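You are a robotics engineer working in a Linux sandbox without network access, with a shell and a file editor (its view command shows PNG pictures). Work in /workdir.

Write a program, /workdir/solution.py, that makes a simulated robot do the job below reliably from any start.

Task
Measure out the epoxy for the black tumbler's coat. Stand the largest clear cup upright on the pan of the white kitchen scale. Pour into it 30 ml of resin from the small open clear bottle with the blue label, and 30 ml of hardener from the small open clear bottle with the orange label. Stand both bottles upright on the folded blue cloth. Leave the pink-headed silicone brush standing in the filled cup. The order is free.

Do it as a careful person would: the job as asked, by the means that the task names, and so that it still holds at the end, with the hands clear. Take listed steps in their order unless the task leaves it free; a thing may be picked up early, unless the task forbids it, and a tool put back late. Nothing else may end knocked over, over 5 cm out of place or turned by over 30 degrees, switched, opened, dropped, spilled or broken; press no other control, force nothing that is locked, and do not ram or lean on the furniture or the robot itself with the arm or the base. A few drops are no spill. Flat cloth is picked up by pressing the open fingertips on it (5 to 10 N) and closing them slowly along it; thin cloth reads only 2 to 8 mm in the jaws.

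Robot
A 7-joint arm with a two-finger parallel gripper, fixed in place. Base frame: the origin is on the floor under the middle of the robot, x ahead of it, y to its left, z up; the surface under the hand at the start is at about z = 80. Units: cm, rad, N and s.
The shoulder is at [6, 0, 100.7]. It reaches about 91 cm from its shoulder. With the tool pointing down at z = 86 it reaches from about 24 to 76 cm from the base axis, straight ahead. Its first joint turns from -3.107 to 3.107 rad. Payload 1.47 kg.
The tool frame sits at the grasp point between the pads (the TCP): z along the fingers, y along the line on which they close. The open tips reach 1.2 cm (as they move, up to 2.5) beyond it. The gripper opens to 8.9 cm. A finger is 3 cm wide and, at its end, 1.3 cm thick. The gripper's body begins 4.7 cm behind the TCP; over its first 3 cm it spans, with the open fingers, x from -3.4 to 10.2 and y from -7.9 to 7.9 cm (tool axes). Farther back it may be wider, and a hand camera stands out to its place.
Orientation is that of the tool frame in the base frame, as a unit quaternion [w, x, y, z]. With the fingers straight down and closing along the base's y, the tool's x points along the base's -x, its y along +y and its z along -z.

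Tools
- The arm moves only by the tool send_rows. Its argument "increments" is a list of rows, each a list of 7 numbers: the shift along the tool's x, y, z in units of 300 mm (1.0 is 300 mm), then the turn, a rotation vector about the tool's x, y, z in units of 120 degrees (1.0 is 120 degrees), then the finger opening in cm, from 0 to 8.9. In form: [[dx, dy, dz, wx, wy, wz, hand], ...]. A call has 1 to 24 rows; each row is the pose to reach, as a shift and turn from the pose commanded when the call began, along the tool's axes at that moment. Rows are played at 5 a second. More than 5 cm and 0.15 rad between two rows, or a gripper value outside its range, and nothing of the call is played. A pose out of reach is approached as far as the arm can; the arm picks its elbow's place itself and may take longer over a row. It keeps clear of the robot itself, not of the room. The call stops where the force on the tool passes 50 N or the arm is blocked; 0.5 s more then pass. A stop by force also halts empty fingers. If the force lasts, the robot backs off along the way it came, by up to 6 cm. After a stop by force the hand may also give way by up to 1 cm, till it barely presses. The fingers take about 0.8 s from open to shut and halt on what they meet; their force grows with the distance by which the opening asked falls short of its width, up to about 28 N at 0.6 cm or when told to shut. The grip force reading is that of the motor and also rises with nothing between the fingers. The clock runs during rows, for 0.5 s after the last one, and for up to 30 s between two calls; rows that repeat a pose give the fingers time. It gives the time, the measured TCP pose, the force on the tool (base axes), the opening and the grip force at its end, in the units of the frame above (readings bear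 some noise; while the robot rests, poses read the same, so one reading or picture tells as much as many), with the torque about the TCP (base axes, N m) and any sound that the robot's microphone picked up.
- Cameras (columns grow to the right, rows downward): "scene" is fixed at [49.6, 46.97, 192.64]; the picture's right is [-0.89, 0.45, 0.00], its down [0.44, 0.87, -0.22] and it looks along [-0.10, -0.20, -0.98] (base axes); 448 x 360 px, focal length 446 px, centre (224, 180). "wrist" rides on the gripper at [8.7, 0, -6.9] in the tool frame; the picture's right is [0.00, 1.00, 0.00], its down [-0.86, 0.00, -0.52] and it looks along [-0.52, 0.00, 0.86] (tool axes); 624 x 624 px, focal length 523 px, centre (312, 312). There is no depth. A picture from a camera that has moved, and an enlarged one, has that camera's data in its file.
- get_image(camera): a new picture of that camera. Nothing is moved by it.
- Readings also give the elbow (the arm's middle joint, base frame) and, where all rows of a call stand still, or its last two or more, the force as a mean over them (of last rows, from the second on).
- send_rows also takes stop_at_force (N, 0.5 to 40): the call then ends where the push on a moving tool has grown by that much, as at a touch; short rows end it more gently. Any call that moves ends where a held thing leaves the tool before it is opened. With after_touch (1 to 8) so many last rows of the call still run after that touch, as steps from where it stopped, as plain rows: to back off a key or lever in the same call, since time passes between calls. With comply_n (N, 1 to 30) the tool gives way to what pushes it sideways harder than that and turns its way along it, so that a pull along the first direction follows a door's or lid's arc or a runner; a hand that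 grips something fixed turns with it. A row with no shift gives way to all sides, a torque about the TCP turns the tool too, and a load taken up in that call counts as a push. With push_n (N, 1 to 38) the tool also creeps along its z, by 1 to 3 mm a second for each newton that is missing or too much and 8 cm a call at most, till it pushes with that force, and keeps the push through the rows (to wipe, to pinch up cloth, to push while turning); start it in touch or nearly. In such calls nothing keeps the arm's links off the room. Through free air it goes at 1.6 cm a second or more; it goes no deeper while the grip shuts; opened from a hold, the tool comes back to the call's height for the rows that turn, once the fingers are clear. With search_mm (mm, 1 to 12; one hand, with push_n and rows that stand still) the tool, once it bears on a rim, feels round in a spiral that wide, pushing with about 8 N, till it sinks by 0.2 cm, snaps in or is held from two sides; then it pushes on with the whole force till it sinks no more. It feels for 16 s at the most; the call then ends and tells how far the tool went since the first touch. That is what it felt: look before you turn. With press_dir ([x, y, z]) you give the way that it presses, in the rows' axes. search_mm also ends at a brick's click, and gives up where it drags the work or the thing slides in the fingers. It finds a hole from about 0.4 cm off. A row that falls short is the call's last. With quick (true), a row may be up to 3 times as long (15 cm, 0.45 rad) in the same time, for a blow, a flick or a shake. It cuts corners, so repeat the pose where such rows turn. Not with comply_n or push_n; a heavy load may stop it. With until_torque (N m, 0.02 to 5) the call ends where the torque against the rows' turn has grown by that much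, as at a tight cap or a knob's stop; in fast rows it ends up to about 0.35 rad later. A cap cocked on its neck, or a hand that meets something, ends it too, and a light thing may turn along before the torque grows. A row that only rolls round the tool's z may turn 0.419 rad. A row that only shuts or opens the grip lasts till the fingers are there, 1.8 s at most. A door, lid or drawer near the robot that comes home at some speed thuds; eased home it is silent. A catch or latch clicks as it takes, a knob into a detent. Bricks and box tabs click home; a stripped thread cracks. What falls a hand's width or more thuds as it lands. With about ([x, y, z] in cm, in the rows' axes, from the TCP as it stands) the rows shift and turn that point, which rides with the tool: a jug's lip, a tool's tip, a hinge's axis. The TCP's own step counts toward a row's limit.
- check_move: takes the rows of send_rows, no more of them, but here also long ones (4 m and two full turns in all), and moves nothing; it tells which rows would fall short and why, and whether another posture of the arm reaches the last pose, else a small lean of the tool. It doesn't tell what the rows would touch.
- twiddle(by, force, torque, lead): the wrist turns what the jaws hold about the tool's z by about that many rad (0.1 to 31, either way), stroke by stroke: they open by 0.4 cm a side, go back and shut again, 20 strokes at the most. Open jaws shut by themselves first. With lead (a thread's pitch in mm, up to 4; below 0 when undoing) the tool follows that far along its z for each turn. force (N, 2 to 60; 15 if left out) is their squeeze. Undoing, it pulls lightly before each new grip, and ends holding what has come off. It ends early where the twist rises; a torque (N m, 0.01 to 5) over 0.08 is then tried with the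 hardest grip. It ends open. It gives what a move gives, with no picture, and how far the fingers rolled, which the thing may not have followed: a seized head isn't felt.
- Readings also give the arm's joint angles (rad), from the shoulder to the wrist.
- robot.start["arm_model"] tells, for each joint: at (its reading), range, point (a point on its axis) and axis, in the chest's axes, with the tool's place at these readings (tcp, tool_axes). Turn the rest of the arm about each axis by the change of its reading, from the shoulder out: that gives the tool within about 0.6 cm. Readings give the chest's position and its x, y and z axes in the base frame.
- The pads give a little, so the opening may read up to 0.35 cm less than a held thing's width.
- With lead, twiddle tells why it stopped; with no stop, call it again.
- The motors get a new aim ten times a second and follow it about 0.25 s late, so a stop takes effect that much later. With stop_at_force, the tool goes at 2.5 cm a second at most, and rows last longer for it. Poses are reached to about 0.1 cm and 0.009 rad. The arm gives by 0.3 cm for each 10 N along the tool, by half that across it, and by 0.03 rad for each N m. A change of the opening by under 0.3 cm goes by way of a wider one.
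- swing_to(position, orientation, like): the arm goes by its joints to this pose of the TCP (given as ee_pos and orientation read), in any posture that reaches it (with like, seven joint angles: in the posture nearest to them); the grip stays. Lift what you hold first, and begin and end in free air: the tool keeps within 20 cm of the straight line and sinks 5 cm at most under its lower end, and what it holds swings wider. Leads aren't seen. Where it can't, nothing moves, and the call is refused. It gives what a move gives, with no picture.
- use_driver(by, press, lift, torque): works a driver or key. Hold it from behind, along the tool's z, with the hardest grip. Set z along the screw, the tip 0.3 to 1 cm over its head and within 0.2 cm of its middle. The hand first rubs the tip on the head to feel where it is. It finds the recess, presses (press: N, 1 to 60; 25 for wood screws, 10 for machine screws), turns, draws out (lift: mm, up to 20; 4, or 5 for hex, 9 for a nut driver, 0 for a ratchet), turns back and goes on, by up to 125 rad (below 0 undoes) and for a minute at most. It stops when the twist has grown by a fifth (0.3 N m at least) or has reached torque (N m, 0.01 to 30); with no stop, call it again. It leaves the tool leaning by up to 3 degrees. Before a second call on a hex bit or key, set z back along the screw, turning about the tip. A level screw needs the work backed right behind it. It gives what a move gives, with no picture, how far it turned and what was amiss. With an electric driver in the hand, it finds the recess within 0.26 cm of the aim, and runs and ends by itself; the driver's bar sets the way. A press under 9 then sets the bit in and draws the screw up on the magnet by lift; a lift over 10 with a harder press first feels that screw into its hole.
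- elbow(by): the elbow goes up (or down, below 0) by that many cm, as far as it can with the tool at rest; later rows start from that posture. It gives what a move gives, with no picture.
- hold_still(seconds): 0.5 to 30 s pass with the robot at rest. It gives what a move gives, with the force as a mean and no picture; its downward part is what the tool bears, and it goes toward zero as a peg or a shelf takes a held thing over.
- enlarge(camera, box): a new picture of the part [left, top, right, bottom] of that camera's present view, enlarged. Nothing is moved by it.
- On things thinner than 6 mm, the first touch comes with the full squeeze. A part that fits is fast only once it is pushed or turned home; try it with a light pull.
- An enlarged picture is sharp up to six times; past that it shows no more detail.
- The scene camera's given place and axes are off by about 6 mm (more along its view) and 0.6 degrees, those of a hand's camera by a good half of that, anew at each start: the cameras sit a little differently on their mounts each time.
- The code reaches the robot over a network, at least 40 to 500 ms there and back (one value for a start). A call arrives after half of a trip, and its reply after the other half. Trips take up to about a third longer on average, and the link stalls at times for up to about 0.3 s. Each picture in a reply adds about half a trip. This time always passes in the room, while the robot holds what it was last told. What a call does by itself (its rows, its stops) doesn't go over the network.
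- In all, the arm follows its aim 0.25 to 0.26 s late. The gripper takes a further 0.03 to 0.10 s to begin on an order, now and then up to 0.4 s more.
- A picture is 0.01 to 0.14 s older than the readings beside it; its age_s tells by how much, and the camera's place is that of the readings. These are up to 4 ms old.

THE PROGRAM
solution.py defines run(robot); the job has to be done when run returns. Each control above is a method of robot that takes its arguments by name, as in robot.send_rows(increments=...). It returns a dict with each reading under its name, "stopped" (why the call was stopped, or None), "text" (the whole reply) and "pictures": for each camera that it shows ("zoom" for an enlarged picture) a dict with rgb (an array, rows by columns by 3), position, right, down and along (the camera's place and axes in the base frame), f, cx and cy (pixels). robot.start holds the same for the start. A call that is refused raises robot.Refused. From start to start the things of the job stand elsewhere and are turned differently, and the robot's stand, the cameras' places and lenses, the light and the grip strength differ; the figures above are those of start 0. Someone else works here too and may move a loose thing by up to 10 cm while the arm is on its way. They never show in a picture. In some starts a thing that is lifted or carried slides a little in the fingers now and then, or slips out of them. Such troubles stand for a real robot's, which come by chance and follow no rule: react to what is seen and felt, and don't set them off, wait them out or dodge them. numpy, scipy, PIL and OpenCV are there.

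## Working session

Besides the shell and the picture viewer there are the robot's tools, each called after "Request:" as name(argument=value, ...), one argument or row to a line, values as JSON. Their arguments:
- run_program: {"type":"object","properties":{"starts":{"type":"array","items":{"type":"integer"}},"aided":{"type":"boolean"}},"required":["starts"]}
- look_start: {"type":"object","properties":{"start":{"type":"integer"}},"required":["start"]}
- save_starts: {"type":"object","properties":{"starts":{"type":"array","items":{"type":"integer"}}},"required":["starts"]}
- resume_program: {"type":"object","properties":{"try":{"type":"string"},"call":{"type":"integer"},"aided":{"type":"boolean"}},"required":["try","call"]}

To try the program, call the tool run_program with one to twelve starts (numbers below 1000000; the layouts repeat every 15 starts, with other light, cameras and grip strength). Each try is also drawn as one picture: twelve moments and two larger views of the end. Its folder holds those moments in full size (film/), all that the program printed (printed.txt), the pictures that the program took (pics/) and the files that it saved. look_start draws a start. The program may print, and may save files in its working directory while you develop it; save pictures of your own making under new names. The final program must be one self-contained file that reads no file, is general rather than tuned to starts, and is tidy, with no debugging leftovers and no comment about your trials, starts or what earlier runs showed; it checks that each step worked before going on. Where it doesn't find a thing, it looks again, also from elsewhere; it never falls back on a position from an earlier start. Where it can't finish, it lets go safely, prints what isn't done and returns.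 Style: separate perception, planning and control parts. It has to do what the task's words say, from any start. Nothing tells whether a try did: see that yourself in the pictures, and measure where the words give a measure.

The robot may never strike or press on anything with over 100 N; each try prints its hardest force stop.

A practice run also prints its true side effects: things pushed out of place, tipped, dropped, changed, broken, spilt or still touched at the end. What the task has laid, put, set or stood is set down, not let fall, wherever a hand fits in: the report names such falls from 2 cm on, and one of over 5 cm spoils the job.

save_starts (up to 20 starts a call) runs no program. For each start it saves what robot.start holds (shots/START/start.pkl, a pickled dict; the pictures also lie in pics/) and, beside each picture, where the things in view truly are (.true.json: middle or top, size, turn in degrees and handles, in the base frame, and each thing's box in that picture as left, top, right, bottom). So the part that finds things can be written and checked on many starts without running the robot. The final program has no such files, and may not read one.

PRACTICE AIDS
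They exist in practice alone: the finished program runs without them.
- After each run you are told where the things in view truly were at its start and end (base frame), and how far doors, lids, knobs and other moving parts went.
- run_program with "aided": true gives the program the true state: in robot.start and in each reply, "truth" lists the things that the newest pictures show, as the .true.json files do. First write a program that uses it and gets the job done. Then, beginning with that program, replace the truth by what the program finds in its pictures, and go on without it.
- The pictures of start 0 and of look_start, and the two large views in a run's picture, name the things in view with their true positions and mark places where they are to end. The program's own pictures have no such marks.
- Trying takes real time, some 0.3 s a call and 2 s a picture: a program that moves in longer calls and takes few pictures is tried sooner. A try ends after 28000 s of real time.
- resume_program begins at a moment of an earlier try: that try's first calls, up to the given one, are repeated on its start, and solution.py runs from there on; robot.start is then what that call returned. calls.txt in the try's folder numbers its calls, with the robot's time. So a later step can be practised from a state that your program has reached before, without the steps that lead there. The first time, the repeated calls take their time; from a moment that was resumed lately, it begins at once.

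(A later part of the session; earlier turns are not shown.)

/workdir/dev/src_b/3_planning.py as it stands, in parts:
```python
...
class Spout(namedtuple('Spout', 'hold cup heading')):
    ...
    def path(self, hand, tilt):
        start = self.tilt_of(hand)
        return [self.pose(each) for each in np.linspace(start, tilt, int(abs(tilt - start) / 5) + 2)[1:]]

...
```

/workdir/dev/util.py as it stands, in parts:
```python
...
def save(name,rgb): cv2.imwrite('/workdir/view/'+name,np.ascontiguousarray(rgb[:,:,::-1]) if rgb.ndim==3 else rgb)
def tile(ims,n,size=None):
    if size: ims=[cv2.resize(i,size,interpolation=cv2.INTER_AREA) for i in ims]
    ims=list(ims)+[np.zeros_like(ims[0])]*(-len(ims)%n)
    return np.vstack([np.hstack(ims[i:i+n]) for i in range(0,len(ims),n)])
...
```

Request:
run_program(
  starts=[500,501,502,503,504,505,506,507,508,509,510,511],
)

```text
start 500: the program ran to its end; ended at 486 s after 282 calls; force stops 0; side effects: none; picture: runs/046_start500/film.png
truly, at the start (base frame, cm): large mixing cup middle [73.8, -5.3, 84.5], turned 6.0 degrees; kitchen scale pan top [43.0, 28.9, 81.8], turned -45.0 degrees; fast resin bottle middle [27.3, 39.3, 86.9], turned -116.0 degrees; folded cleaning cloth middle [14.0, 50.8, 81.0], turned 45.0 degrees; fast hardener bottle middle [55.2, 8.4, 86.9], turned 54.0 degrees; silicone brush middle [60.6, -4.4, 80.5], turned -45.0 degrees; big cup top [73.8, -5.3, 80.4], turned 6.0 degrees; mixing cup middle [38.5, 55.5, 83.3], turned -48.0 degrees; turner switch middle [56.2, 56.8, 94.1], turned to -12.0 degrees (shut -12.0, open 12.0); mixing cup middle [33.2, 62.2, 83.3], turned -63.0 degrees; kitchen scale middle [41.7, 27.6, 80.9], turned -45.0 degrees; drive socket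 middle [59.9, 53.3, 89.6], turned to 0.0 degrees (shut 0.0, open 360.0); kitchen scale tare button middle [39.5, 17.6, 81.9], slid to -0.0 (shut 0.0, open 0.2)
truly, at the end (base frame, cm): large mixing cup middle [43.2, 29.0, 86.3], turned 39.0 degrees; kitchen scale pan top [43.0, 28.9, 81.8], turned -45.0 degrees; folded cleaning cloth middle [14.0, 50.8, 81.0], turned 45.0 degrees; fast hardener bottle middle [16.8, 47.9, 88.9], turned 121.0 degrees; silicone brush middle [43.8, 27.0, 89.0], turned 10.0 degrees; big cup top [43.2, 29.0, 82.2], turned 39.0 degrees; kitchen scale middle [41.7, 27.6, 80.9], turned -45.0 degrees; kitchen scale tare button middle [39.5, 17.6, 81.9], slid to -0.0 (shut 0.0, open 0.2); mixing cup middle [38.5, 55.5, 83.3], turned -48.0 degrees; turner switch middle [56.2, 56.8, 94.1], turned to -12.0 degrees (shut -12.0, open 12.0); drive socket middle [59.9, 53.3, 89.6], turned to 0.0 degrees (shut 0.0, open 360.0); cup turner middle [64.7, 48.3, 86.9], turned -45.0 degrees; turner arm middle [71.0, 42.1, 89.6], turned 135.0 degrees; mixing cup middle [33.2, 62.2, 83.3], turned -63.0 degrees
truly, parts that move: turner switch turns from -12 (shut) to 12 (open) degrees: -12 at the start, -12 to -12 on the way, -12 at the end; drive socket turns from 0 (shut) to 360 (open) degrees: 0 at the start, 0 to 0 on the way, 0 at the end; kitchen scale tare button slides from 0 (shut) to 2 (open) mm: -0 at the start, -0 to -0 on the way, -0 at the end
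Setback: the cup is not where it was
Poured: 31 g of resin, 30 g of hardener
Done.

start 501: the program ran to its end; ended at 542 s after 339 calls; force stops 0; side effects: none; picture: runs/046_start501/film.png
truly, at the start (base frame, cm): large mixing cup middle [60.3, 16.1, 84.5], turned -69.0 degrees; kitchen scale pan top [43.0, 28.9, 81.8], turned -45.0 degrees; fast resin bottle middle [22.0, 35.5, 86.9], turned 171.0 degrees; folded cleaning cloth middle [11.2, 50.0, 81.0], turned -42.0 degrees; fast hardener bottle middle [72.1, 7.2, 86.9], turned -75.0 degrees; silicone brush middle [60.6, -4.4, 80.5], turned -45.0 degrees; big cup top [60.3, 16.1, 80.4], turned -69.0 degrees; kitchen scale tare button middle [39.5, 17.6, 81.9], slid to -0.0 (shut 0.0, open 0.2); kitchen scale middle [41.7, 27.6, 80.9], turned -45.0 degrees
truly, at the end (base frame, cm): large mixing cup middle [43.0, 28.9, 86.3], turned -48.0 degrees; kitchen scale pan top [43.0, 28.9, 81.8], turned -45.0 degrees; fast resin bottle middle [11.0, 55.0, 88.9], turned -170.0 degrees; folded cleaning cloth middle [11.2, 50.0, 81.0], turned -42.0 degrees; fast hardener bottle middle [15.8, 50.5, 88.9], turned 4.0 degrees; silicone brush middle [43.8, 27.0, 89.0], turned 27.0 degrees; big cup top [43.0, 28.9, 82.2], turned -48.0 degrees; kitchen scale middle [41.7, 27.6, 80.9], turned -45.0 degrees; kitchen scale tare button middle [39.5, 17.6, 81.9], slid to -0.0 (shut 0.0, open 0.2); mixing cup middle [38.5, 55.5, 83.3], turned -48.0 degrees; turner switch middle [56.2, 56.8, 94.1], turned to -12.0 degrees (shut -12.0, open 12.0); drive socket middle [59.9, 53.3, 89.6], turned to 0.0 degrees (shut 0.0, open 360.0); cup turner middle [64.7, 48.3, 86.9], turned -45.0 degrees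; turner arm middle [71.0, 42.1, 89.6], turned 135.0 degrees; mixing cup middle [33.2, 62.2, 83.3], turned -63.0 degrees
truly, parts that move: kitchen scale tare button slides from 0 (shut) to 2 (open) mm: -0 at the start, -0 to -0 on the way, -0 at the end; turner switch turns from -12 (shut) to 12 (open) degrees: -12 at the start, -12 to -12 on the way, -12 at the end; drive socket turns from 0 (shut) to 360 (open) degrees: 0 at the start, 0 to 0 on the way, 0 at the end
Setback: the brush has turned in the fingers
Poured: 31 g of resin, 30 g of hardener
Done.

start 502: the program ran to its end; ended at 381 s after 265 calls; force stops 0; side effects: none; picture: runs/046_start502/film.png
truly, at the start (base frame, cm): large mixing cup middle [60.1, 21.8, 84.5], turned 99.0 degrees; kitchen scale pan top [43.0, 35.9, 81.8], turned -45.0 degrees; fast resin bottle middle [21.8, 42.8, 86.9], turned -21.0 degrees; folded cleaning cloth middle [16.2, 58.7, 81.0], turned -45.0 degrees; fast hardener bottle middle [70.7, 10.9, 86.9], turned -28.0 degrees; silicone brush middle [60.6, 2.7, 80.5], turned -45.0 degrees; big cup top [60.1, 21.8, 80.4], turned 99.0 degrees; kitchen scale tare button middle [39.5, 24.7, 81.9], slid to -0.0 (shut 0.0, open 0.2); kitchen scale middle [41.7, 34.7, 80.9], turned -45.0 degrees; turner switch middle [56.2, 63.9, 94.1], turned to -12.0 degrees (shut -12.0, open 12.0); drive socket middle [59.9, 60.4, 89.6], turned to 0.0 degrees (shut 0.0, open 360.0)
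truly, at the end (base frame, cm): large mixing cup middle [42.8, 36.0, 86.3], turned 120.0 degrees; kitchen scale pan top [43.0, 35.9, 81.8], turned -45.0 degrees; fast resin bottle middle [11.5, 58.9, 88.9], turned -10.0 degrees; folded cleaning cloth middle [16.2, 58.7, 81.0], turned -45.0 degrees; fast hardener bottle middle [16.3, 53.7, 88.9], turned 51.0 degrees; silicone brush middle [43.5, 34.1, 88.9], turned 22.0 degrees; big cup top [42.8, 36.0, 82.2], turned 120.0 degrees; kitchen scale tare button middle [39.5, 24.7, 81.9], slid to -0.0 (shut 0.0, open 0.2); kitchen scale middle [41.7, 34.7, 80.9], turned -45.0 degrees; mixing cup middle [38.5, 62.6, 83.3], turned -48.0 degrees; turner switch middle [56.2, 63.9, 94.1], turned to -12.0 degrees (shut -12.0, open 12.0); drive socket middle [59.9, 60.4, 89.6], turned to 0.0 degrees (shut 0.0, open 360.0); cup turner middle [64.7, 55.4, 86.9], turned -45.0 degrees; turner arm middle [71.0, 49.2, 89.6], turned 135.0 degrees; mixing cup middle [33.2, 69.3, 83.3], turned -63.0 degrees
truly, parts that move: kitchen scale tare button slides from 0 (shut) to 2 (open) mm: -0 at the start, -0 to -0 on the way, -0 at the end; turner switch turns from -12 (shut) to 12 (open) degrees: -12 at the start, -12 to -12 on the way, -12 at the end; drive socket turns from 0 (shut) to 360 (open) degrees: 0 at the start, 0 to 0 on the way, 0 at the end
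Poured: 31 g of resin, 30 g of hardener
Done.

start 503: the program ran to its end; ended at 508 s after 268 calls; force stops 0; side effects: none; picture: runs/046_start503/film.png
truly, at the start (base frame, cm): large mixing cup middle [75.8, 17.7, 84.5], turned 150.0 degrees; kitchen scale pan top [46.5, 39.5, 81.8], turned -45.0 degrees; fast resin bottle middle [40.7, 54.8, 86.9], turned 115.0 degrees; folded cleaning cloth middle [20.6, 59.3, 81.0], turned 115.0 degrees; fast hardener bottle middle [48.8, 19.9, 86.9], turned -36.0 degrees; silicone brush middle [64.1, 6.2, 80.5], turned -45.0 degrees; big cup top [75.8, 17.7, 80.4], turned 150.0 degrees; kitchen scale tare button middle [43.1, 28.2, 81.9], slid to -0.0 (shut 0.0, open 0.2); kitchen scale middle [45.3, 38.2, 80.9], turned -45.0 degrees
truly, at the end (base frame, cm): large mixing cup middle [47.0, 39.5, 86.3], turned 171.0 degrees; kitchen scale pan top [46.5, 39.5, 81.8], turned -45.0 degrees; fast resin bottle middle [16.2, 61.0, 88.9], turned 136.0 degrees; folded cleaning cloth middle [20.6, 59.3, 81.0], turned 115.0 degrees; fast hardener bottle middle [25.5, 57.4, 88.9], turned 16.0 degrees; silicone brush middle [47.7, 37.4, 89.1], turned 16.0 degrees; big cup top [47.0, 39.5, 82.2], turned 171.0 degrees; kitchen scale tare button middle [43.1, 28.2, 81.9], slid to -0.0 (shut 0.0, open 0.2); kitchen scale middle [45.3, 38.2, 80.9], turned -45.0 degrees; mixing cup middle [42.1, 66.1, 83.3], turned -49.0 degrees; cup turner middle [68.3, 58.9, 86.9], turned -45.0 degrees; mixing cup middle [36.8, 72.8, 83.3], turned -63.0 degrees
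truly, parts that move: kitchen scale tare button slides from 0 (shut) to 2 (open) mm: -0 at the start, -0 to -0 on the way, -0 at the end; turner switch turns from -12 (shut) to 12 (open) degrees: -12 at the start, -12 to -12 on the way, -12 at the end; drive socket turns from 0 (shut) to 360 (open) degrees: 0 at the start, 0 to 0 on the way, 0 at the end
Poured: 31 g of resin, 30 g of hardener
Done.

start 504: the program ran to its end; ended at 450 s after 250 calls; force stops 0; side effects: none; picture: runs/046_start504/film.png
truly, at the start (base frame, cm): large mixing cup middle [72.1, 24.5, 84.5], turned 41.0 degrees; kitchen scale pan top [50.1, 35.9, 81.8], turned -45.0 degrees; fast resin bottle middle [37.6, 43.7, 86.9], turned -15.0 degrees; folded cleaning cloth middle [18.1, 56.4, 81.0], turned 48.0 degrees; fast hardener bottle middle [62.2, 27.4, 86.9], turned 57.0 degrees; silicone brush middle [67.7, 2.7, 80.5], turned -45.0 degrees; big cup top [72.1, 24.5, 80.4], turned 41.0 degrees; kitchen scale tare button middle [46.6, 24.7, 81.9], slid to -0.0 (shut 0.0, open 0.2)
truly, at the end (base frame, cm): large mixing cup middle [50.8, 36.0, 86.3], turned 31.0 degrees; kitchen scale pan top [50.1, 35.9, 81.8], turned -45.0 degrees; fast resin bottle middle [13.2, 56.1, 88.9], turned 14.0 degrees; folded cleaning cloth middle [18.1, 56.4, 81.0], turned 48.0 degrees; fast hardener bottle middle [18.3, 51.3, 88.9], turned 121.0 degrees; silicone brush middle [51.4, 33.8, 89.1], turned 12.0 degrees; big cup top [50.8, 36.0, 82.2], turned 31.0 degrees; kitchen scale middle [48.8, 34.6, 80.9], turned -45.0 degrees; kitchen scale tare button middle [46.6, 24.7, 81.9], slid to -0.0 (shut 0.0, open 0.2); turner switch middle [63.3, 63.9, 94.1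], turned to -12.0 degrees (shut -12.0, open 12.0); mixing cup middle [45.6, 62.6, 83.3], turned -49.0 degrees; drive socket middle [66.9, 60.3, 89.6], turned to 0.0 degrees (shut 0.0, open 360.0); cup turner middle [71.8, 55.4, 86.9], turned -45.0 degrees; turner arm middle [78.1, 49.1, 89.6], turned 135.0 degrees; mixing cup middle [40.3, 69.3, 83.3], turned -63.0 degrees
truly, parts that move: kitchen scale tare button slides from 0 (shut) to 2 (open) mm: -0 at the start, -0 to -0 on the way, -0 at the end; turner switch turns from -12 (shut) to 12 (open) degrees: -12 at the start, -12 to -12 on the way, -12 at the end; drive socket turns from 0 (shut) to 360 (open) degrees: 0 at the start, 0 to 0 on the way, 0 at the end
Poured: 31 g of resin, 30 g of hardener
Done.

start 505: the program ran to its end; ended at 559 s after 360 calls; force stops 0; side effects: none; picture: runs/046_start505/film.png
truly, at the start (base frame, cm): large mixing cup middle [64.3, 22.5, 84.5], turned 78.0 degrees; kitchen scale pan top [43.0, 35.9, 81.8], turned -45.0 degrees; fast resin bottle middle [34.0, 47.9, 86.9], turned -18.0 degrees; folded cleaning cloth middle [17.5, 56.2, 81.0], turned 145.0 degrees; fast hardener bottle middle [53.6, 11.5, 86.9], turned 131.0 degrees; silicone brush middle [60.6, 2.7, 80.5], turned -45.0 degrees; big cup top [64.3, 22.5, 80.4], turned 78.0 degrees; kitchen scale tare button middle [39.5, 24.7, 81.9], slid to -0.0 (shut 0.0, open 0.2)
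truly, at the end (base frame, cm): large mixing cup middle [43.0, 36.1, 86.3], turned 110.0 degrees; kitchen scale pan top [43.0, 35.9, 81.8], turned -45.0 degrees; fast resin bottle middle [12.7, 55.4, 88.9], turned 9.0 degrees; folded cleaning cloth middle [17.5, 56.2, 81.0], turned 145.0 degrees; fast hardener bottle middle [18.4, 51.5, 88.9], turned -152.0 degrees; silicone brush middle [43.9, 34.4, 88.9], turned 25.0 degrees; big cup top [43.0, 36.1, 82.2], turned 110.0 degrees; kitchen scale tare button middle [39.5, 24.7, 81.9], slid to -0.0 (shut 0.0, open 0.2); kitchen scale middle [41.7, 34.6, 80.9], turned -45.0 degrees; mixing cup middle [38.5, 62.6, 83.3], turned -49.0 degrees; turner switch middle [56.3, 63.9, 94.1], turned to -12.0 degrees (shut -12.0, open 12.0); drive socket middle [59.9, 60.3, 89.6], turned to 0.0 degrees (shut 0.0, open 360.0); cup turner middle [64.8, 55.4, 86.9], turned -45.0 degrees; turner arm middle [71.1, 49.1, 89.6], turned 135.0 degrees; mixing cup middle [33.2, 69.3, 83.3], turned -63.0 degrees
truly, parts that move: kitchen scale tare button slides from 0 (shut) to 2 (open) mm: -0 at the start, -0 to -0 on the way, -0 at the end; turner switch turns from -12 (shut) to 12 (open) degrees: -12 at the start, -12 to -12 on the way, -12 at the end; drive socket turns from 0 (shut) to 360 (open) degrees: 0 at the start, 0 to 0 on the way, 0 at the end
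Setback: the cup is not where it was
Setback: stopped in row 10: the held thing left the tool; the commanded pose is now the measured one
Setback: the brush does not jut out over an edge
Setback: the cup is not where it was
Poured: 31 g of resin, 31 g of hardener
Done.

start 506: the program ran to its end; ended at 406 s after 255 calls; force stops 0; side effects: none; picture: runs/046_start506/film.png
truly, at the start (base frame, cm): large mixing cup middle [62.8, 33.5, 84.5], turned -160.0 degrees; kitchen scale pan top [46.5, 39.5, 81.8], turned -45.0 degrees; fast resin bottle middle [23.7, 43.8, 86.9], turned 38.0 degrees; folded cleaning cloth middle [20.9, 63.1, 81.0], turned -147.0 degrees; fast hardener bottle middle [58.4, 19.5, 86.9], turned -36.0 degrees; silicone brush middle [64.1, 6.2, 80.5], turned -45.0 degrees; big cup top [62.8, 33.5, 80.4], turned -160.0 degrees; kitchen scale tare button middle [43.1, 28.2, 81.9], slid to -0.0 (shut 0.0, open 0.2); kitchen scale middle [45.2, 38.2, 80.9], turned -45.0 degrees
truly, at the end (base frame, cm): large mixing cup middle [46.7, 39.9, 86.3], turned -141.0 degrees; kitchen scale pan top [46.5, 39.5, 81.8], turned -45.0 degrees; fast resin bottle middle [16.3, 64.2, 88.9], turned 50.0 degrees; folded cleaning cloth middle [20.9, 63.1, 81.0], turned -147.0 degrees; fast hardener bottle middle [25.8, 62.2, 88.9], turned 26.0 degrees; silicone brush middle [47.3, 37.9, 89.1], turned 15.0 degrees; big cup top [46.7, 39.9, 82.2], turned -141.0 degrees; kitchen scale middle [45.2, 38.2, 80.9], turned -45.0 degrees; kitchen scale tare button middle [43.1, 28.2, 81.9], slid to -0.0 (shut 0.0, open 0.2); turner switch middle [59.8, 67.4, 94.1], turned to -12.0 degrees (shut -12.0, open 12.0); mixing cup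 middle [42.0, 66.1, 83.3], turned -48.0 degrees; drive socket middle [63.4, 63.9, 89.6], turned to 0.0 degrees (shut 0.0, open 360.0); cup turner middle [68.3, 58.9, 86.9], turned -45.0 degrees; turner arm middle [74.6, 52.7, 89.6], turned 135.0 degrees; mixing cup middle [36.7, 72.8, 83.3], turned -63.0 degrees
truly, parts that move: kitchen scale tare button slides from 0 (shut) to 2 (open) mm: -0 at the start, -0 to -0 on the way, -0 at the end; turner switch turns from -12 (shut) to 12 (open) degrees: -12 at the start, -12 to -12 on the way, -12 at the end; drive socket turns from 0 (shut) to 360 (open) degrees: 0 at the start, 0 to 0 on the way, 0 at the end
Poured: 31 g of resin, 31 g of hardener
Done.

start 507: the program ran to its end; ended at 406 s after 281 calls; force stops 0; side effects: none; picture: runs/046_start507/film.png
truly, at the start (base frame, cm): large mixing cup middle [47.9, 24.3, 84.5], turned 130.0 degrees; kitchen scale pan top [35.9, 35.9, 81.8], turned -45.0 degrees; fast resin bottle middle [18.7, 41.2, 86.9], turned -176.0 degrees; folded cleaning cloth middle [8.1, 57.1, 81.0], turned -61.0 degrees; fast hardener bottle middle [50.0, 9.8, 86.9], turned 143.0 degrees; silicone brush middle [53.5, 2.7, 80.5], turned -45.0 degrees; big cup top [47.9, 24.3, 80.4], turned 130.0 degrees; kitchen scale middle [34.6, 34.6, 80.9], turned -45.0 degrees; kitchen scale tare button middle [32.5, 24.7, 81.9], slid to -0.0 (shut 0.0, open 0.2); turner switch middle [49.2, 63.9, 94.1], turned to -12.0 degrees (shut -12.0, open 12.0)
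truly, at the end (base frame, cm): large mixing cup middle [35.6, 36.4, 86.3], turned 143.0 degrees; fast resin bottle middle [3.4, 58.5, 88.9], turned -146.0 degrees; folded cleaning cloth middle [8.1, 57.1, 81.0], turned -61.0 degrees; fast hardener bottle middle [13.1, 55.9, 88.9], turned -147.0 degrees; silicone brush middle [36.5, 34.5, 88.9], turned 28.0 degrees; big cup top [35.6, 36.4, 82.2], turned 143.0 degrees; kitchen scale tare button middle [32.5, 24.7, 81.9], slid to -0.0 (shut 0.0, open 0.2); kitchen scale middle [34.6, 34.6, 80.9], turned -45.0 degrees; turner switch middle [49.2, 63.9, 94.1], turned to -12.0 degrees (shut -12.0, open 12.0); mixing cup middle [31.5, 62.6, 83.3], turned -49.0 degrees; drive socket middle [52.8, 60.3, 89.6], turned to 0.0 degrees (shut 0.0, open 360.0); cup turner middle [57.7, 55.4, 86.9], turned -45.0 degrees; turner arm middle [64.0, 49.1, 89.6], turned 135.0 degrees; mixing cup middle [26.2, 69.3, 83.3], turned -63.0 degrees
truly, parts that move: kitchen scale tare button slides from 0 (shut) to 2 (open) mm: -0 at the start, -0 to -0 on the way, -0 at the end; turner switch turns from -12 (shut) to 12 (open) degrees: -12 at the start, -12 to -12 on the way, -12 at the end; drive socket turns from 0 (shut) to 360 (open) degrees: 0 at the start, 0 to 0 on the way, 0 at the end
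Setback: the cup is not where it was
Poured: 32 g of resin, 30 g of hardener
Done.

start 508: the program ran to its end; ended at 410 s after 252 calls; force stops 0; side effects: none; picture: runs/046_start508/film.png
truly, at the start (base frame, cm): large mixing cup middle [58.5, 23.4, 84.5], turned 149.0 degrees; kitchen scale pan top [43.0, 28.9, 81.8], turned -45.0 degrees; fast resin bottle middle [35.8, 46.1, 86.9], turned -7.0 degrees; folded cleaning cloth middle [15.6, 49.4, 81.0], turned -136.0 degrees; fast hardener bottle middle [50.4, 4.1, 86.9], turned -4.0 degrees; silicone brush middle [60.6, -4.4, 80.5], turned -45.0 degrees; big cup top [58.5, 23.4, 80.4], turned 149.0 degrees; kitchen scale tare button middle [39.5, 17.6, 81.9], slid to -0.0 (shut 0.0, open 0.2); kitchen scale middle [41.7, 27.6, 80.9], turned -45.0 degrees
truly, at the end (base frame, cm): large mixing cup middle [43.3, 28.8, 86.3], turned 162.0 degrees; kitchen scale pan top [43.0, 28.9, 81.8], turned -45.0 degrees; fast resin bottle middle [10.8, 49.7, 88.9], turned 1.0 degrees; folded cleaning cloth middle [15.6, 49.4, 81.0], turned -136.0 degrees; fast hardener bottle middle [15.5, 44.6, 88.9], turned 69.0 degrees; silicone brush middle [43.7, 26.7, 89.0], turned 10.0 degrees; big cup top [43.3, 28.8, 82.2], turned 162.0 degrees; kitchen scale middle [41.7, 27.6, 80.9], turned -45.0 degrees; kitchen scale tare button middle [39.5, 17.6, 81.9], slid to -0.0 (shut 0.0, open 0.2); mixing cup middle [38.5, 55.5, 83.3], turned -48.0 degrees; turner switch middle [56.2, 56.8, 94.1], turned to -12.0 degrees (shut -12.0, open 12.0); drive socket middle [59.9, 53.3, 89.6], turned to 0.0 degrees (shut 0.0, open 360.0); cup turner middle [64.7, 48.3, 86.9], turned -45.0 degrees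; turner arm middle [71.0, 42.1, 89.6], turned 135.0 degrees; mixing cup middle [33.2, 62.2, 83.3], turned -63.0 degrees
truly, parts that move: kitchen scale tare button slides from 0 (shut) to 2 (open) mm: -0 at the start, -0 to -0 on the way, -0 at the end; turner switch turns from -12 (shut) to 12 (open) degrees: -12 at the start, -12 to -12 on the way, -12 at the end; drive socket turns from 0 (shut) to 360 (open) degrees: 0 at the start, 0 to 0 on the way, 0 at the end
Poured: 31 g of resin, 30 g of hardener
Done.

start 509: the program ran to its end; ended at 400 s after 268 calls; force stops 0; side effects: none; picture: runs/046_start509/film.png
truly, at the start (base frame, cm): large mixing cup middle [61.0, 25.3, 84.5], turned -171.0 degrees; kitchen scale pan top [39.4, 39.5, 81.8], turned -45.0 degrees; fast resin bottle middle [25.3, 46.8, 86.9], turned 177.0 degrees; folded cleaning cloth middle [11.4, 62.1, 81.0], turned -14.0 degrees; fast hardener bottle middle [49.9, 17.3, 86.9], turned -97.0 degrees; silicone brush middle [57.1, 6.2, 80.5], turned -45.0 degrees; big cup top [61.0, 25.3, 80.4], turned -171.0 degrees; kitchen scale tare button middle [36.0, 28.2, 81.9], slid to -0.0 (shut 0.0, open 0.2)
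truly, at the end (base frame, cm): large mixing cup middle [39.1, 39.3, 86.3], turned -136.0 degrees; kitchen scale pan top [39.4, 39.5, 81.8], turned -45.0 degrees; fast resin bottle middle [9.1, 66.1, 88.9], turned -163.0 degrees; folded cleaning cloth middle [11.4, 62.1, 81.0], turned -14.0 degrees; fast hardener bottle middle [13.8, 57.9, 88.9], turned -35.0 degrees; silicone brush middle [40.1, 37.5, 88.9], turned 23.0 degrees; big cup top [39.1, 39.3, 82.2], turned -136.0 degrees; kitchen scale tare button middle [36.0, 28.2, 81.9], slid to -0.0 (shut 0.0, open 0.2); kitchen scale middle [38.2, 38.2, 80.9], turned -45.0 degrees; mixing cup middle [35.0, 66.1, 83.3], turned -48.0 degrees; turner switch middle [52.7, 67.4, 94.1], turned to -12.0 degrees (shut -12.0, open 12.0); drive socket middle [56.3, 63.9, 89.6], turned to 0.0 degrees (shut 0.0, open 360.0); cup turner middle [61.2, 58.9, 86.9], turned -45.0 degrees; turner arm middle [67.5, 52.7, 89.6], turned 135.0 degrees; mixing cup middle [29.7, 72.8, 83.3], turned -63.0 degrees
truly, parts that move: kitchen scale tare button slides from 0 (shut) to 2 (open) mm: -0 at the start, -0 to -0 on the way, -0 at the end; turner switch turns from -12 (shut) to 12 (open) degrees: -12 at the start, -12 to -12 on the way, -12 at the end; drive socket turns from 0 (shut) to 360 (open) degrees: 0 at the start, 0 to 0 on the way, 0 at the end
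Poured: 31 g of resin, 30 g of hardener
Done.

start 510: the program ran to its end; ended at 407 s after 256 calls; force stops 0; side effects: none; picture: runs/046_start510/film.png
truly, at the start (base frame, cm): large mixing cup middle [67.7, 19.2, 84.5], turned -126.0 degrees; kitchen scale pan top [50.0, 35.9, 81.8], turned -45.0 degrees; fast resin bottle middle [27.8, 40.7, 86.9], turned -146.0 degrees; folded cleaning cloth middle [21.0, 57.5, 81.0], turned -122.0 degrees; fast hardener bottle middle [64.3, 29.4, 86.9], turned -47.0 degrees; silicone brush middle [67.7, 2.7, 80.5], turned -45.0 degrees; big cup top [67.7, 19.2, 80.4], turned -126.0 degrees; kitchen scale tare button middle [46.6, 24.7, 81.9], slid to -0.0 (shut 0.0, open 0.2)
truly, at the end (base frame, cm): large mixing cup middle [50.5, 36.0, 86.3], turned -105.0 degrees; kitchen scale pan top [50.0, 35.9, 81.8], turned -45.0 degrees; fast resin bottle middle [17.8, 59.7, 88.9], turned -129.0 degrees; folded cleaning cloth middle [21.0, 57.5, 81.0], turned -122.0 degrees; fast hardener bottle middle [22.0, 53.1, 88.9], turned -1.0 degrees; silicone brush middle [51.2, 34.0, 89.0], turned 13.0 degrees; big cup top [50.5, 36.0, 82.2], turned -105.0 degrees; kitchen scale middle [48.8, 34.7, 80.9], turned -45.0 degrees; kitchen scale tare button middle [46.6, 24.7, 81.9], slid to -0.0 (shut 0.0, open 0.2); mixing cup middle [45.6, 62.6, 83.3], turned -48.0 degrees; turner switch middle [63.3, 63.9, 94.1], turned to -12.0 degrees (shut -12.0, open 12.0); drive socket middle [66.9, 60.4, 89.6], turned to 0.0 degrees (shut 0.0, open 360.0); cup turner middle [71.8, 55.4, 86.9], turned -45.0 degrees; turner arm middle [78.1, 49.2, 89.6], turned 135.0 degrees; mixing cup middle [40.3, 69.3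, 83.3], turned -63.0 degrees
truly, parts that move: kitchen scale tare button slides from 0 (shut) to 2 (open) mm: -0 at the start, -0 to -0 on the way, -0 at the end; turner switch turns from -12 (shut) to 12 (open) degrees: -12 at the start, -12 to -12 on the way, -12 at the end; drive socket turns from 0 (shut) to 360 (open) degrees: 0 at the start, 0 to 0 on the way, 0 at the end
Poured: 31 g of resin, 30 g of hardener
Done.

start 511: the program ran to its end; ended at 618 s after 357 calls; force stops 0; side effects: none; picture: runs/046_start511/film.png
truly, at the start (base frame, cm): large mixing cup middle [70.4, 16.4, 84.5], turned -97.0 degrees; kitchen scale pan top [46.5, 32.4, 81.8], turned -45.0 degrees; fast resin bottle middle [28.5, 35.9, 86.9], turned -128.0 degrees; folded cleaning cloth middle [18.0, 56.1, 81.0], turned -158.0 degrees; fast hardener bottle middle [56.5, 12.3, 86.9], turned -133.0 degrees; silicone brush middle [64.1, -0.8, 80.5], turned -45.0 degrees; big cup top [70.4, 16.4, 80.4], turned -97.0 degrees
truly, at the end (base frame, cm): large mixing cup middle [46.5, 32.6, 86.3], turned -71.0 degrees; kitchen scale pan top [46.5, 32.4, 81.8], turned -45.0 degrees; fast resin bottle middle [13.7, 57.9, 88.9], turned -104.0 degrees; folded cleaning cloth middle [18.0, 56.1, 81.0], turned -158.0 degrees; fast hardener bottle middle [22.6, 54.2, 88.9], turned -62.0 degrees; silicone brush middle [77.9, 17.8, 80.6], turned 162.0 degrees; big cup top [46.5, 32.6, 82.2], turned -71.0 degrees; kitchen scale tare button middle [43.1, 21.2, 81.9], slid to -0.0 (shut 0.0, open 0.2); kitchen scale middle [45.2, 31.1, 80.9], turned -45.0 degrees; mixing cup middle [42.0, 59.1, 83.3], turned -48.0 degrees; turner switch middle [59.8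, 60.4, 94.1], turned to -12.0 degrees (shut -12.0, open 12.0); drive socket middle [63.4, 56.8, 89.6], turned to 0.0 degrees (shut 0.0, open 360.0)
truly, parts that move: turner switch turns from -12 (shut) to 12 (open) degrees: -12 at the start, -12 to -12 on the way, -12 at the end; drive socket turns from 0 (shut) to 360 (open) degrees: 0 at the start, 0 to 0 on the way, 0 at the end; kitchen scale tare button slides from 0 (shut) to 2 (open) mm: -0 at the start, -0 to -0 on the way, -0 at the end
Setback: stopped in row 10: the held thing left the tool; the commanded pose is now the measured one
Setback: the arm finds no way with the brush
Setback: the arm finds no way with the brush
Setback: the arm finds no way with the brush
Setback: the arm finds no way with the brush
Setback: the arm finds no way with the brush
Setback: the arm finds no way with the brush
Setback: the arm finds no way with the brush
Poured: 31 g of resin, 30 g of hardener
Not done: stand the brush in the cup
```

```bash
cd /workdir; cat dev/bp.py; for s in 511 505 501; do echo == $s; ls runs/046_start$s/pics/*wrist.png | wc -l; done; tail -130 runs/046_start511/calls.txt | head -60 | tr '\n' ';'; mkdir -p dev/data/046; for s in 500 501 505 507 511; do cp -r runs/046_start$s dev/data/046/; done
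```

```text
import sys,glob,cv2,numpy as np
sys.path.insert(0,'/workdir/dev'); from util import *
A=[]
for d in sys.argv[2:]:
    fs=sorted(glob.glob(f'/workdir/runs/{d}/pics/*_wrist.png'),key=lambda f:int(f.split('/')[-1].split('_')[0]))
    n=int(sys.argv[1])
    for f in fs[-n:]:
        im=cv2.resize(cv2.imread(f)[:,:,::-1].copy(),(260,260),interpolation=cv2.INTER_AREA); cv2.putText(im,d[-3:]+':'+f.split('/')[-1][:3],(5,18),0,0.55,(255,0,0),2); A.append(im)
save('bp.png',tile(A,min(n,6)))
== 511
108
== 505
106
== 501
98
211 385.8 s send_rows;212 389.0 s swing_to;213 390.4 s send_rows;214 390.8 s get_image;215 395.6 s send_rows;216 395.9 s get_image;217 400.6 s swing_to;218 400.9 s get_image;219 403.5 s check_move;220 405.9 s send_rows;221 407.0 s elbow;222 407.3 s get_image;223 409.6 s send_rows;224 410.6 s send_rows;225 411.0 s get_image;226 412.6 s send_rows;227 412.9 s get_image;228 414.4 s send_rows;229 417.0 s send_rows;230 418.7 s send_rows;231 419.0 s get_image;232 420.4 s send_rows;233 423.5 s send_rows;234 424.6 s elbow;235 424.9 s check_move;236 426.0 s elbow;237 428.8 s send_rows;238 430.0 s hold_still;239 431.7 s send_rows;240 433.1 s send_rows;241 435.8 s swing_to;242 437.2 s elbow;243 439.1 s send_rows;244 439.4 s get_image;245 442.9 s send_rows;246 443.2 s get_image;247 445.5 s get_image;248 450.5 s swing_to;249 450.8 s get_image;250 455.2 s swing_to;251 455.5 s get_image;252 458.3 s check_move;253 458.7 s check_move;254 461.8 s swing_to;255 463.2 s elbow;256 463.5 s get_image;257 467.7 s send_rows;258 468.0 s get_image;259 470.4 s get_image;260 476.0 s swing_to;261 477.1 s elbow;262 477.4 s get_image;263 480.9 s elbow;264 481.2 s check_move;265 481.5 s check_move;266 483.5 s swing_to;267 484.9 s elbow;268 485.2 s get_image;269 489.8 s send_rows;270 490.1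 s get_image;
```

View /workdir/runs/046_start511/film.png

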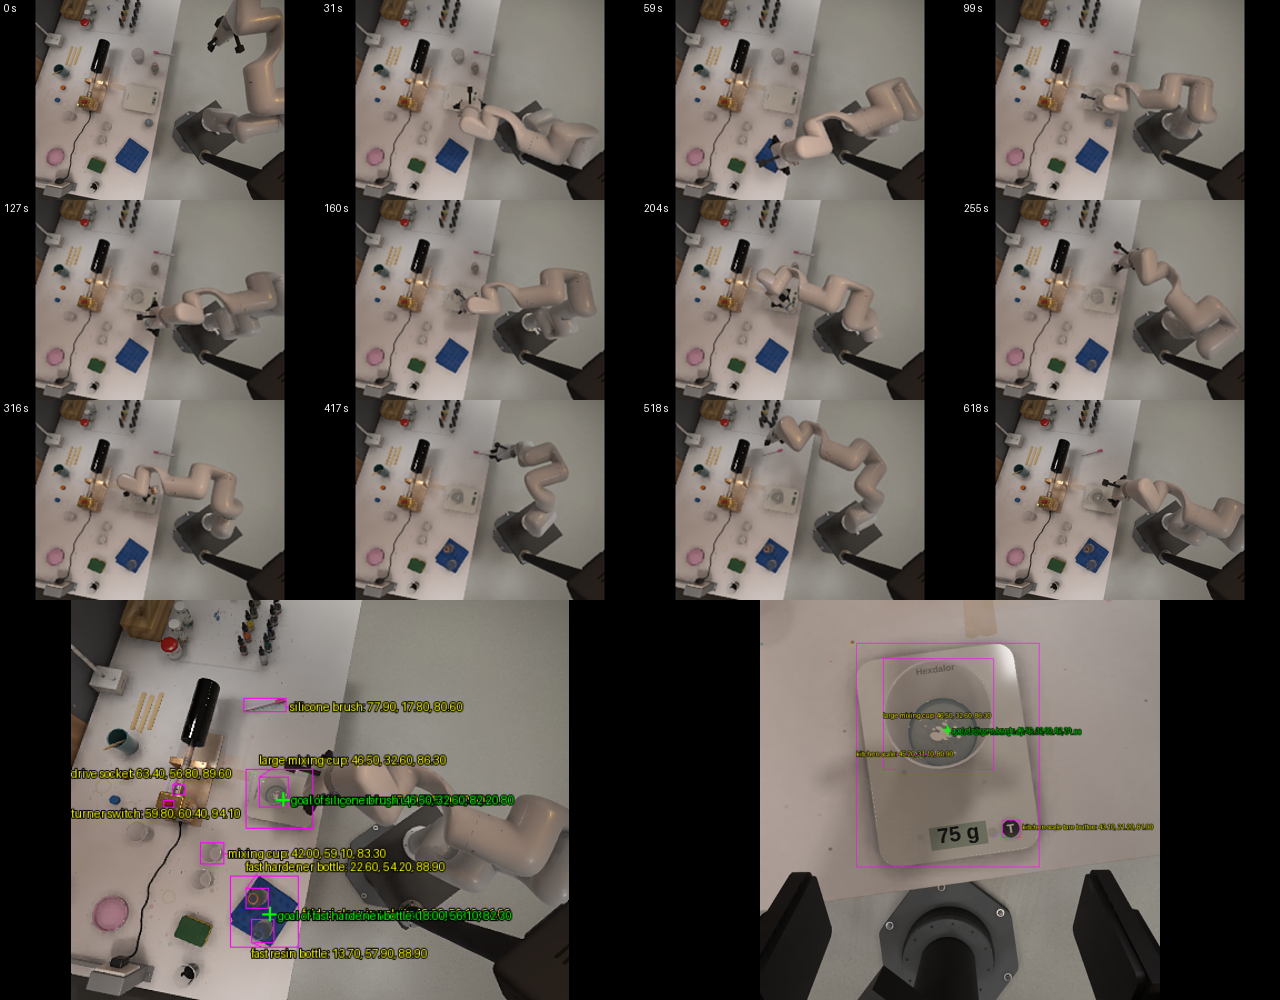

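```bash
cd /workdir; cat runs/046_start501/pics/$(ls runs/046_start501/pics | grep json | tail -1); echo; cat > dev/pv.py <<'EOF'
import sys,glob,cv2,numpy as np
sys.path.insert(0,'/workdir/dev'); from util import *
# pv.py RUN first last [cols]: wrist pictures by their order among get_image calls, labelled with call numbers
d=sys.argv[1]; a,b=int(sys.argv[2]),int(sys.argv[3])
fs=sorted(glob.glob(f'/workdir/runs/{d}/pics/*.png'),key=lambda f:int(f.split('/')[-1].split('_')[0]))[2:]
calls=[l.split() for l in open(f'/workdir/runs/{d}/calls.txt') if 'get_image' in l]
print(len(fs),len(calls))
A=[]
for f,c in zip(fs,calls):
    if a<=int(c[0])<=b and 'wrist' in f:
        im=cv2.resize(cv2.imread(f)[:,:,::-1].copy(),(312,312),interpolation=cv2.INTER_AREA); cv2.putText(im,f'{d[-3:]} #{c[0]} {f.split("/")[-1][:3]}',(5,18),0,0.55,(255,0,0),2); A.append(im)
save('pv.png',tile(A,int(sys.argv[4]) if len(sys.argv)>4 else 4))
EOF
tail -125 runs/046_start501/calls.txt | head -75 | tr '\n' ';'; echo; echo; tail -135 runs/046_start505/calls.txt | head -70 | tr '\n' ';'
```

```text
{"position": [41.2, 27.8, 116.51], "right": [0.6164, -0.7874, 0.0011], "down": [-0.7874, -0.6164, -0.0013], "along": [0.0018, -0.0, -1.0], "f": 522.9, "cx": 312.0, "cy": 312.0, "age_s": 0.045}
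205 333.0 s get_image;206 333.7 s check_move;207 339.2 s send_rows;208 339.4 s get_image;209 341.9 s hold_still;210 342.1 s get_image;211 342.7 s check_move;212 348.2 s send_rows;213 348.4 s get_image;214 350.9 s hold_still;215 351.1 s get_image;216 351.7 s check_move;217 357.2 s send_rows;218 357.4 s get_image;219 360.0 s hold_still;220 360.1 s get_image;221 360.7 s check_move;222 366.2 s send_rows;223 366.4 s get_image;224 369.0 s hold_still;225 369.2 s get_image;226 369.8 s check_move;227 375.3 s send_rows;228 375.5 s get_image;229 378.1 s hold_still;230 378.3 s get_image;231 378.9 s check_move;232 384.4 s send_rows;233 384.6 s get_image;234 387.1 s hold_still;235 387.3 s get_image;236 391.7 s send_rows;237 391.9 s get_image;238 393.0 s send_rows;239 393.4 s check_move;240 396.4 s send_rows;241 396.6 s get_image;242 398.4 s send_rows;243 400.8 s send_rows;244 402.3 s send_rows;245 404.0 s send_rows;246 405.3 s send_rows;247 407.9 s swing_to;248 409.4 s elbow;249 410.6 s send_rows;250 410.8 s get_image;251 415.4 s send_rows;252 415.6 s get_image;253 420.9 s swing_to;254 422.0 s elbow;255 422.2 s get_image;256 425.5 s elbow;257 425.7 s check_move;258 429.0 s send_rows;259 429.2 s get_image;260 432.1 s send_rows;261 433.0 s send_rows;262 433.2 s get_image;263 434.6 s send_rows;264 434.8 s get_image;265 436.2 s send_rows;266 437.1 s send_rows;267 439.7 s send_rows;268 441.2 s send_rows;269 441.4 s get_image;270 442.6 s send_rows;271 445.3 s send_rows;272 445.5 s check_move;273 448.4 s send_rows;274 448.6 s get_image;275 450.8 s hold_still;276 451.7 s send_rows;277 454.5 s send_rows;278 456.4 s send_rows;279 459.3 s send_rows;

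213 349.4 s send_rows;214 351.1 s send_rows;215 352.6 s send_rows;216 355.2 s swing_to;217 356.4 s elbow;218 357.7 s send_rows;219 357.9 s get_image;220 362.6 s send_rows;221 362.8 s get_image;222 367.3 s swing_to;223 368.5 s elbow;224 368.6 s get_image;225 371.1 s check_move;226 373.4 s send_rows;227 375.8 s elbow;228 376.0 s get_image;229 378.2 s send_rows;230 378.3 s get_image;231 379.8 s send_rows;232 379.9 s get_image;233 381.4 s send_rows;234 383.9 s send_rows;235 385.4 s send_rows;236 385.6 s get_image;237 386.8 s send_rows;238 389.3 s send_rows;239 390.5 s hold_still;240 391.9 s send_rows;241 393.2 s send_rows;242 395.4 s swing_to;243 396.9 s elbow;244 398.6 s send_rows;245 398.8 s get_image;246 402.1 s send_rows;247 402.2 s get_image;248 404.5 s get_image;249 409.2 s swing_to;250 410.4 s elbow;251 410.6 s get_image;252 413.3 s elbow;253 413.5 s check_move;254 414.5 s elbow;255 417.5 s send_rows;256 417.7 s get_image;257 420.5 s send_rows;258 421.4 s send_rows;259 421.6 s get_image;260 422.9 s send_rows;261 423.7 s send_rows;262 423.9 s get_image;263 425.3 s send_rows;264 427.2 s send_rows;265 428.7 s send_rows;266 431.1 s send_rows;267 434.2 s swing_to;268 435.7 s elbow;269 438.1 s send_rows;270 438.3 s get_image;271 441.9 s send_rows;272 442.0 s get_image;273 444.5 s get_image;274 448.7 s swing_to;275 448.9 s get_image;276 450.8 s check_move;277 452.9 s send_rows;278 453.1 s get_image;279 455.2 s send_rows;280 456.1 s send_rows;281 456.2 s get_image;282 457.6 s send_rows;
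```

```bash
cd /workdir; python3 dev/pv.py 046_start501 255 300; cp view/pv.png view/pv1.png; python3 dev/pv.py 046_start505 228 310;  cp view/pv.png view/pv2.png; python3 dev/pv.py 046_start511 218 252; cp view/pv.png view/pv3.png
```

```text
99 99
107 107
109 109
```

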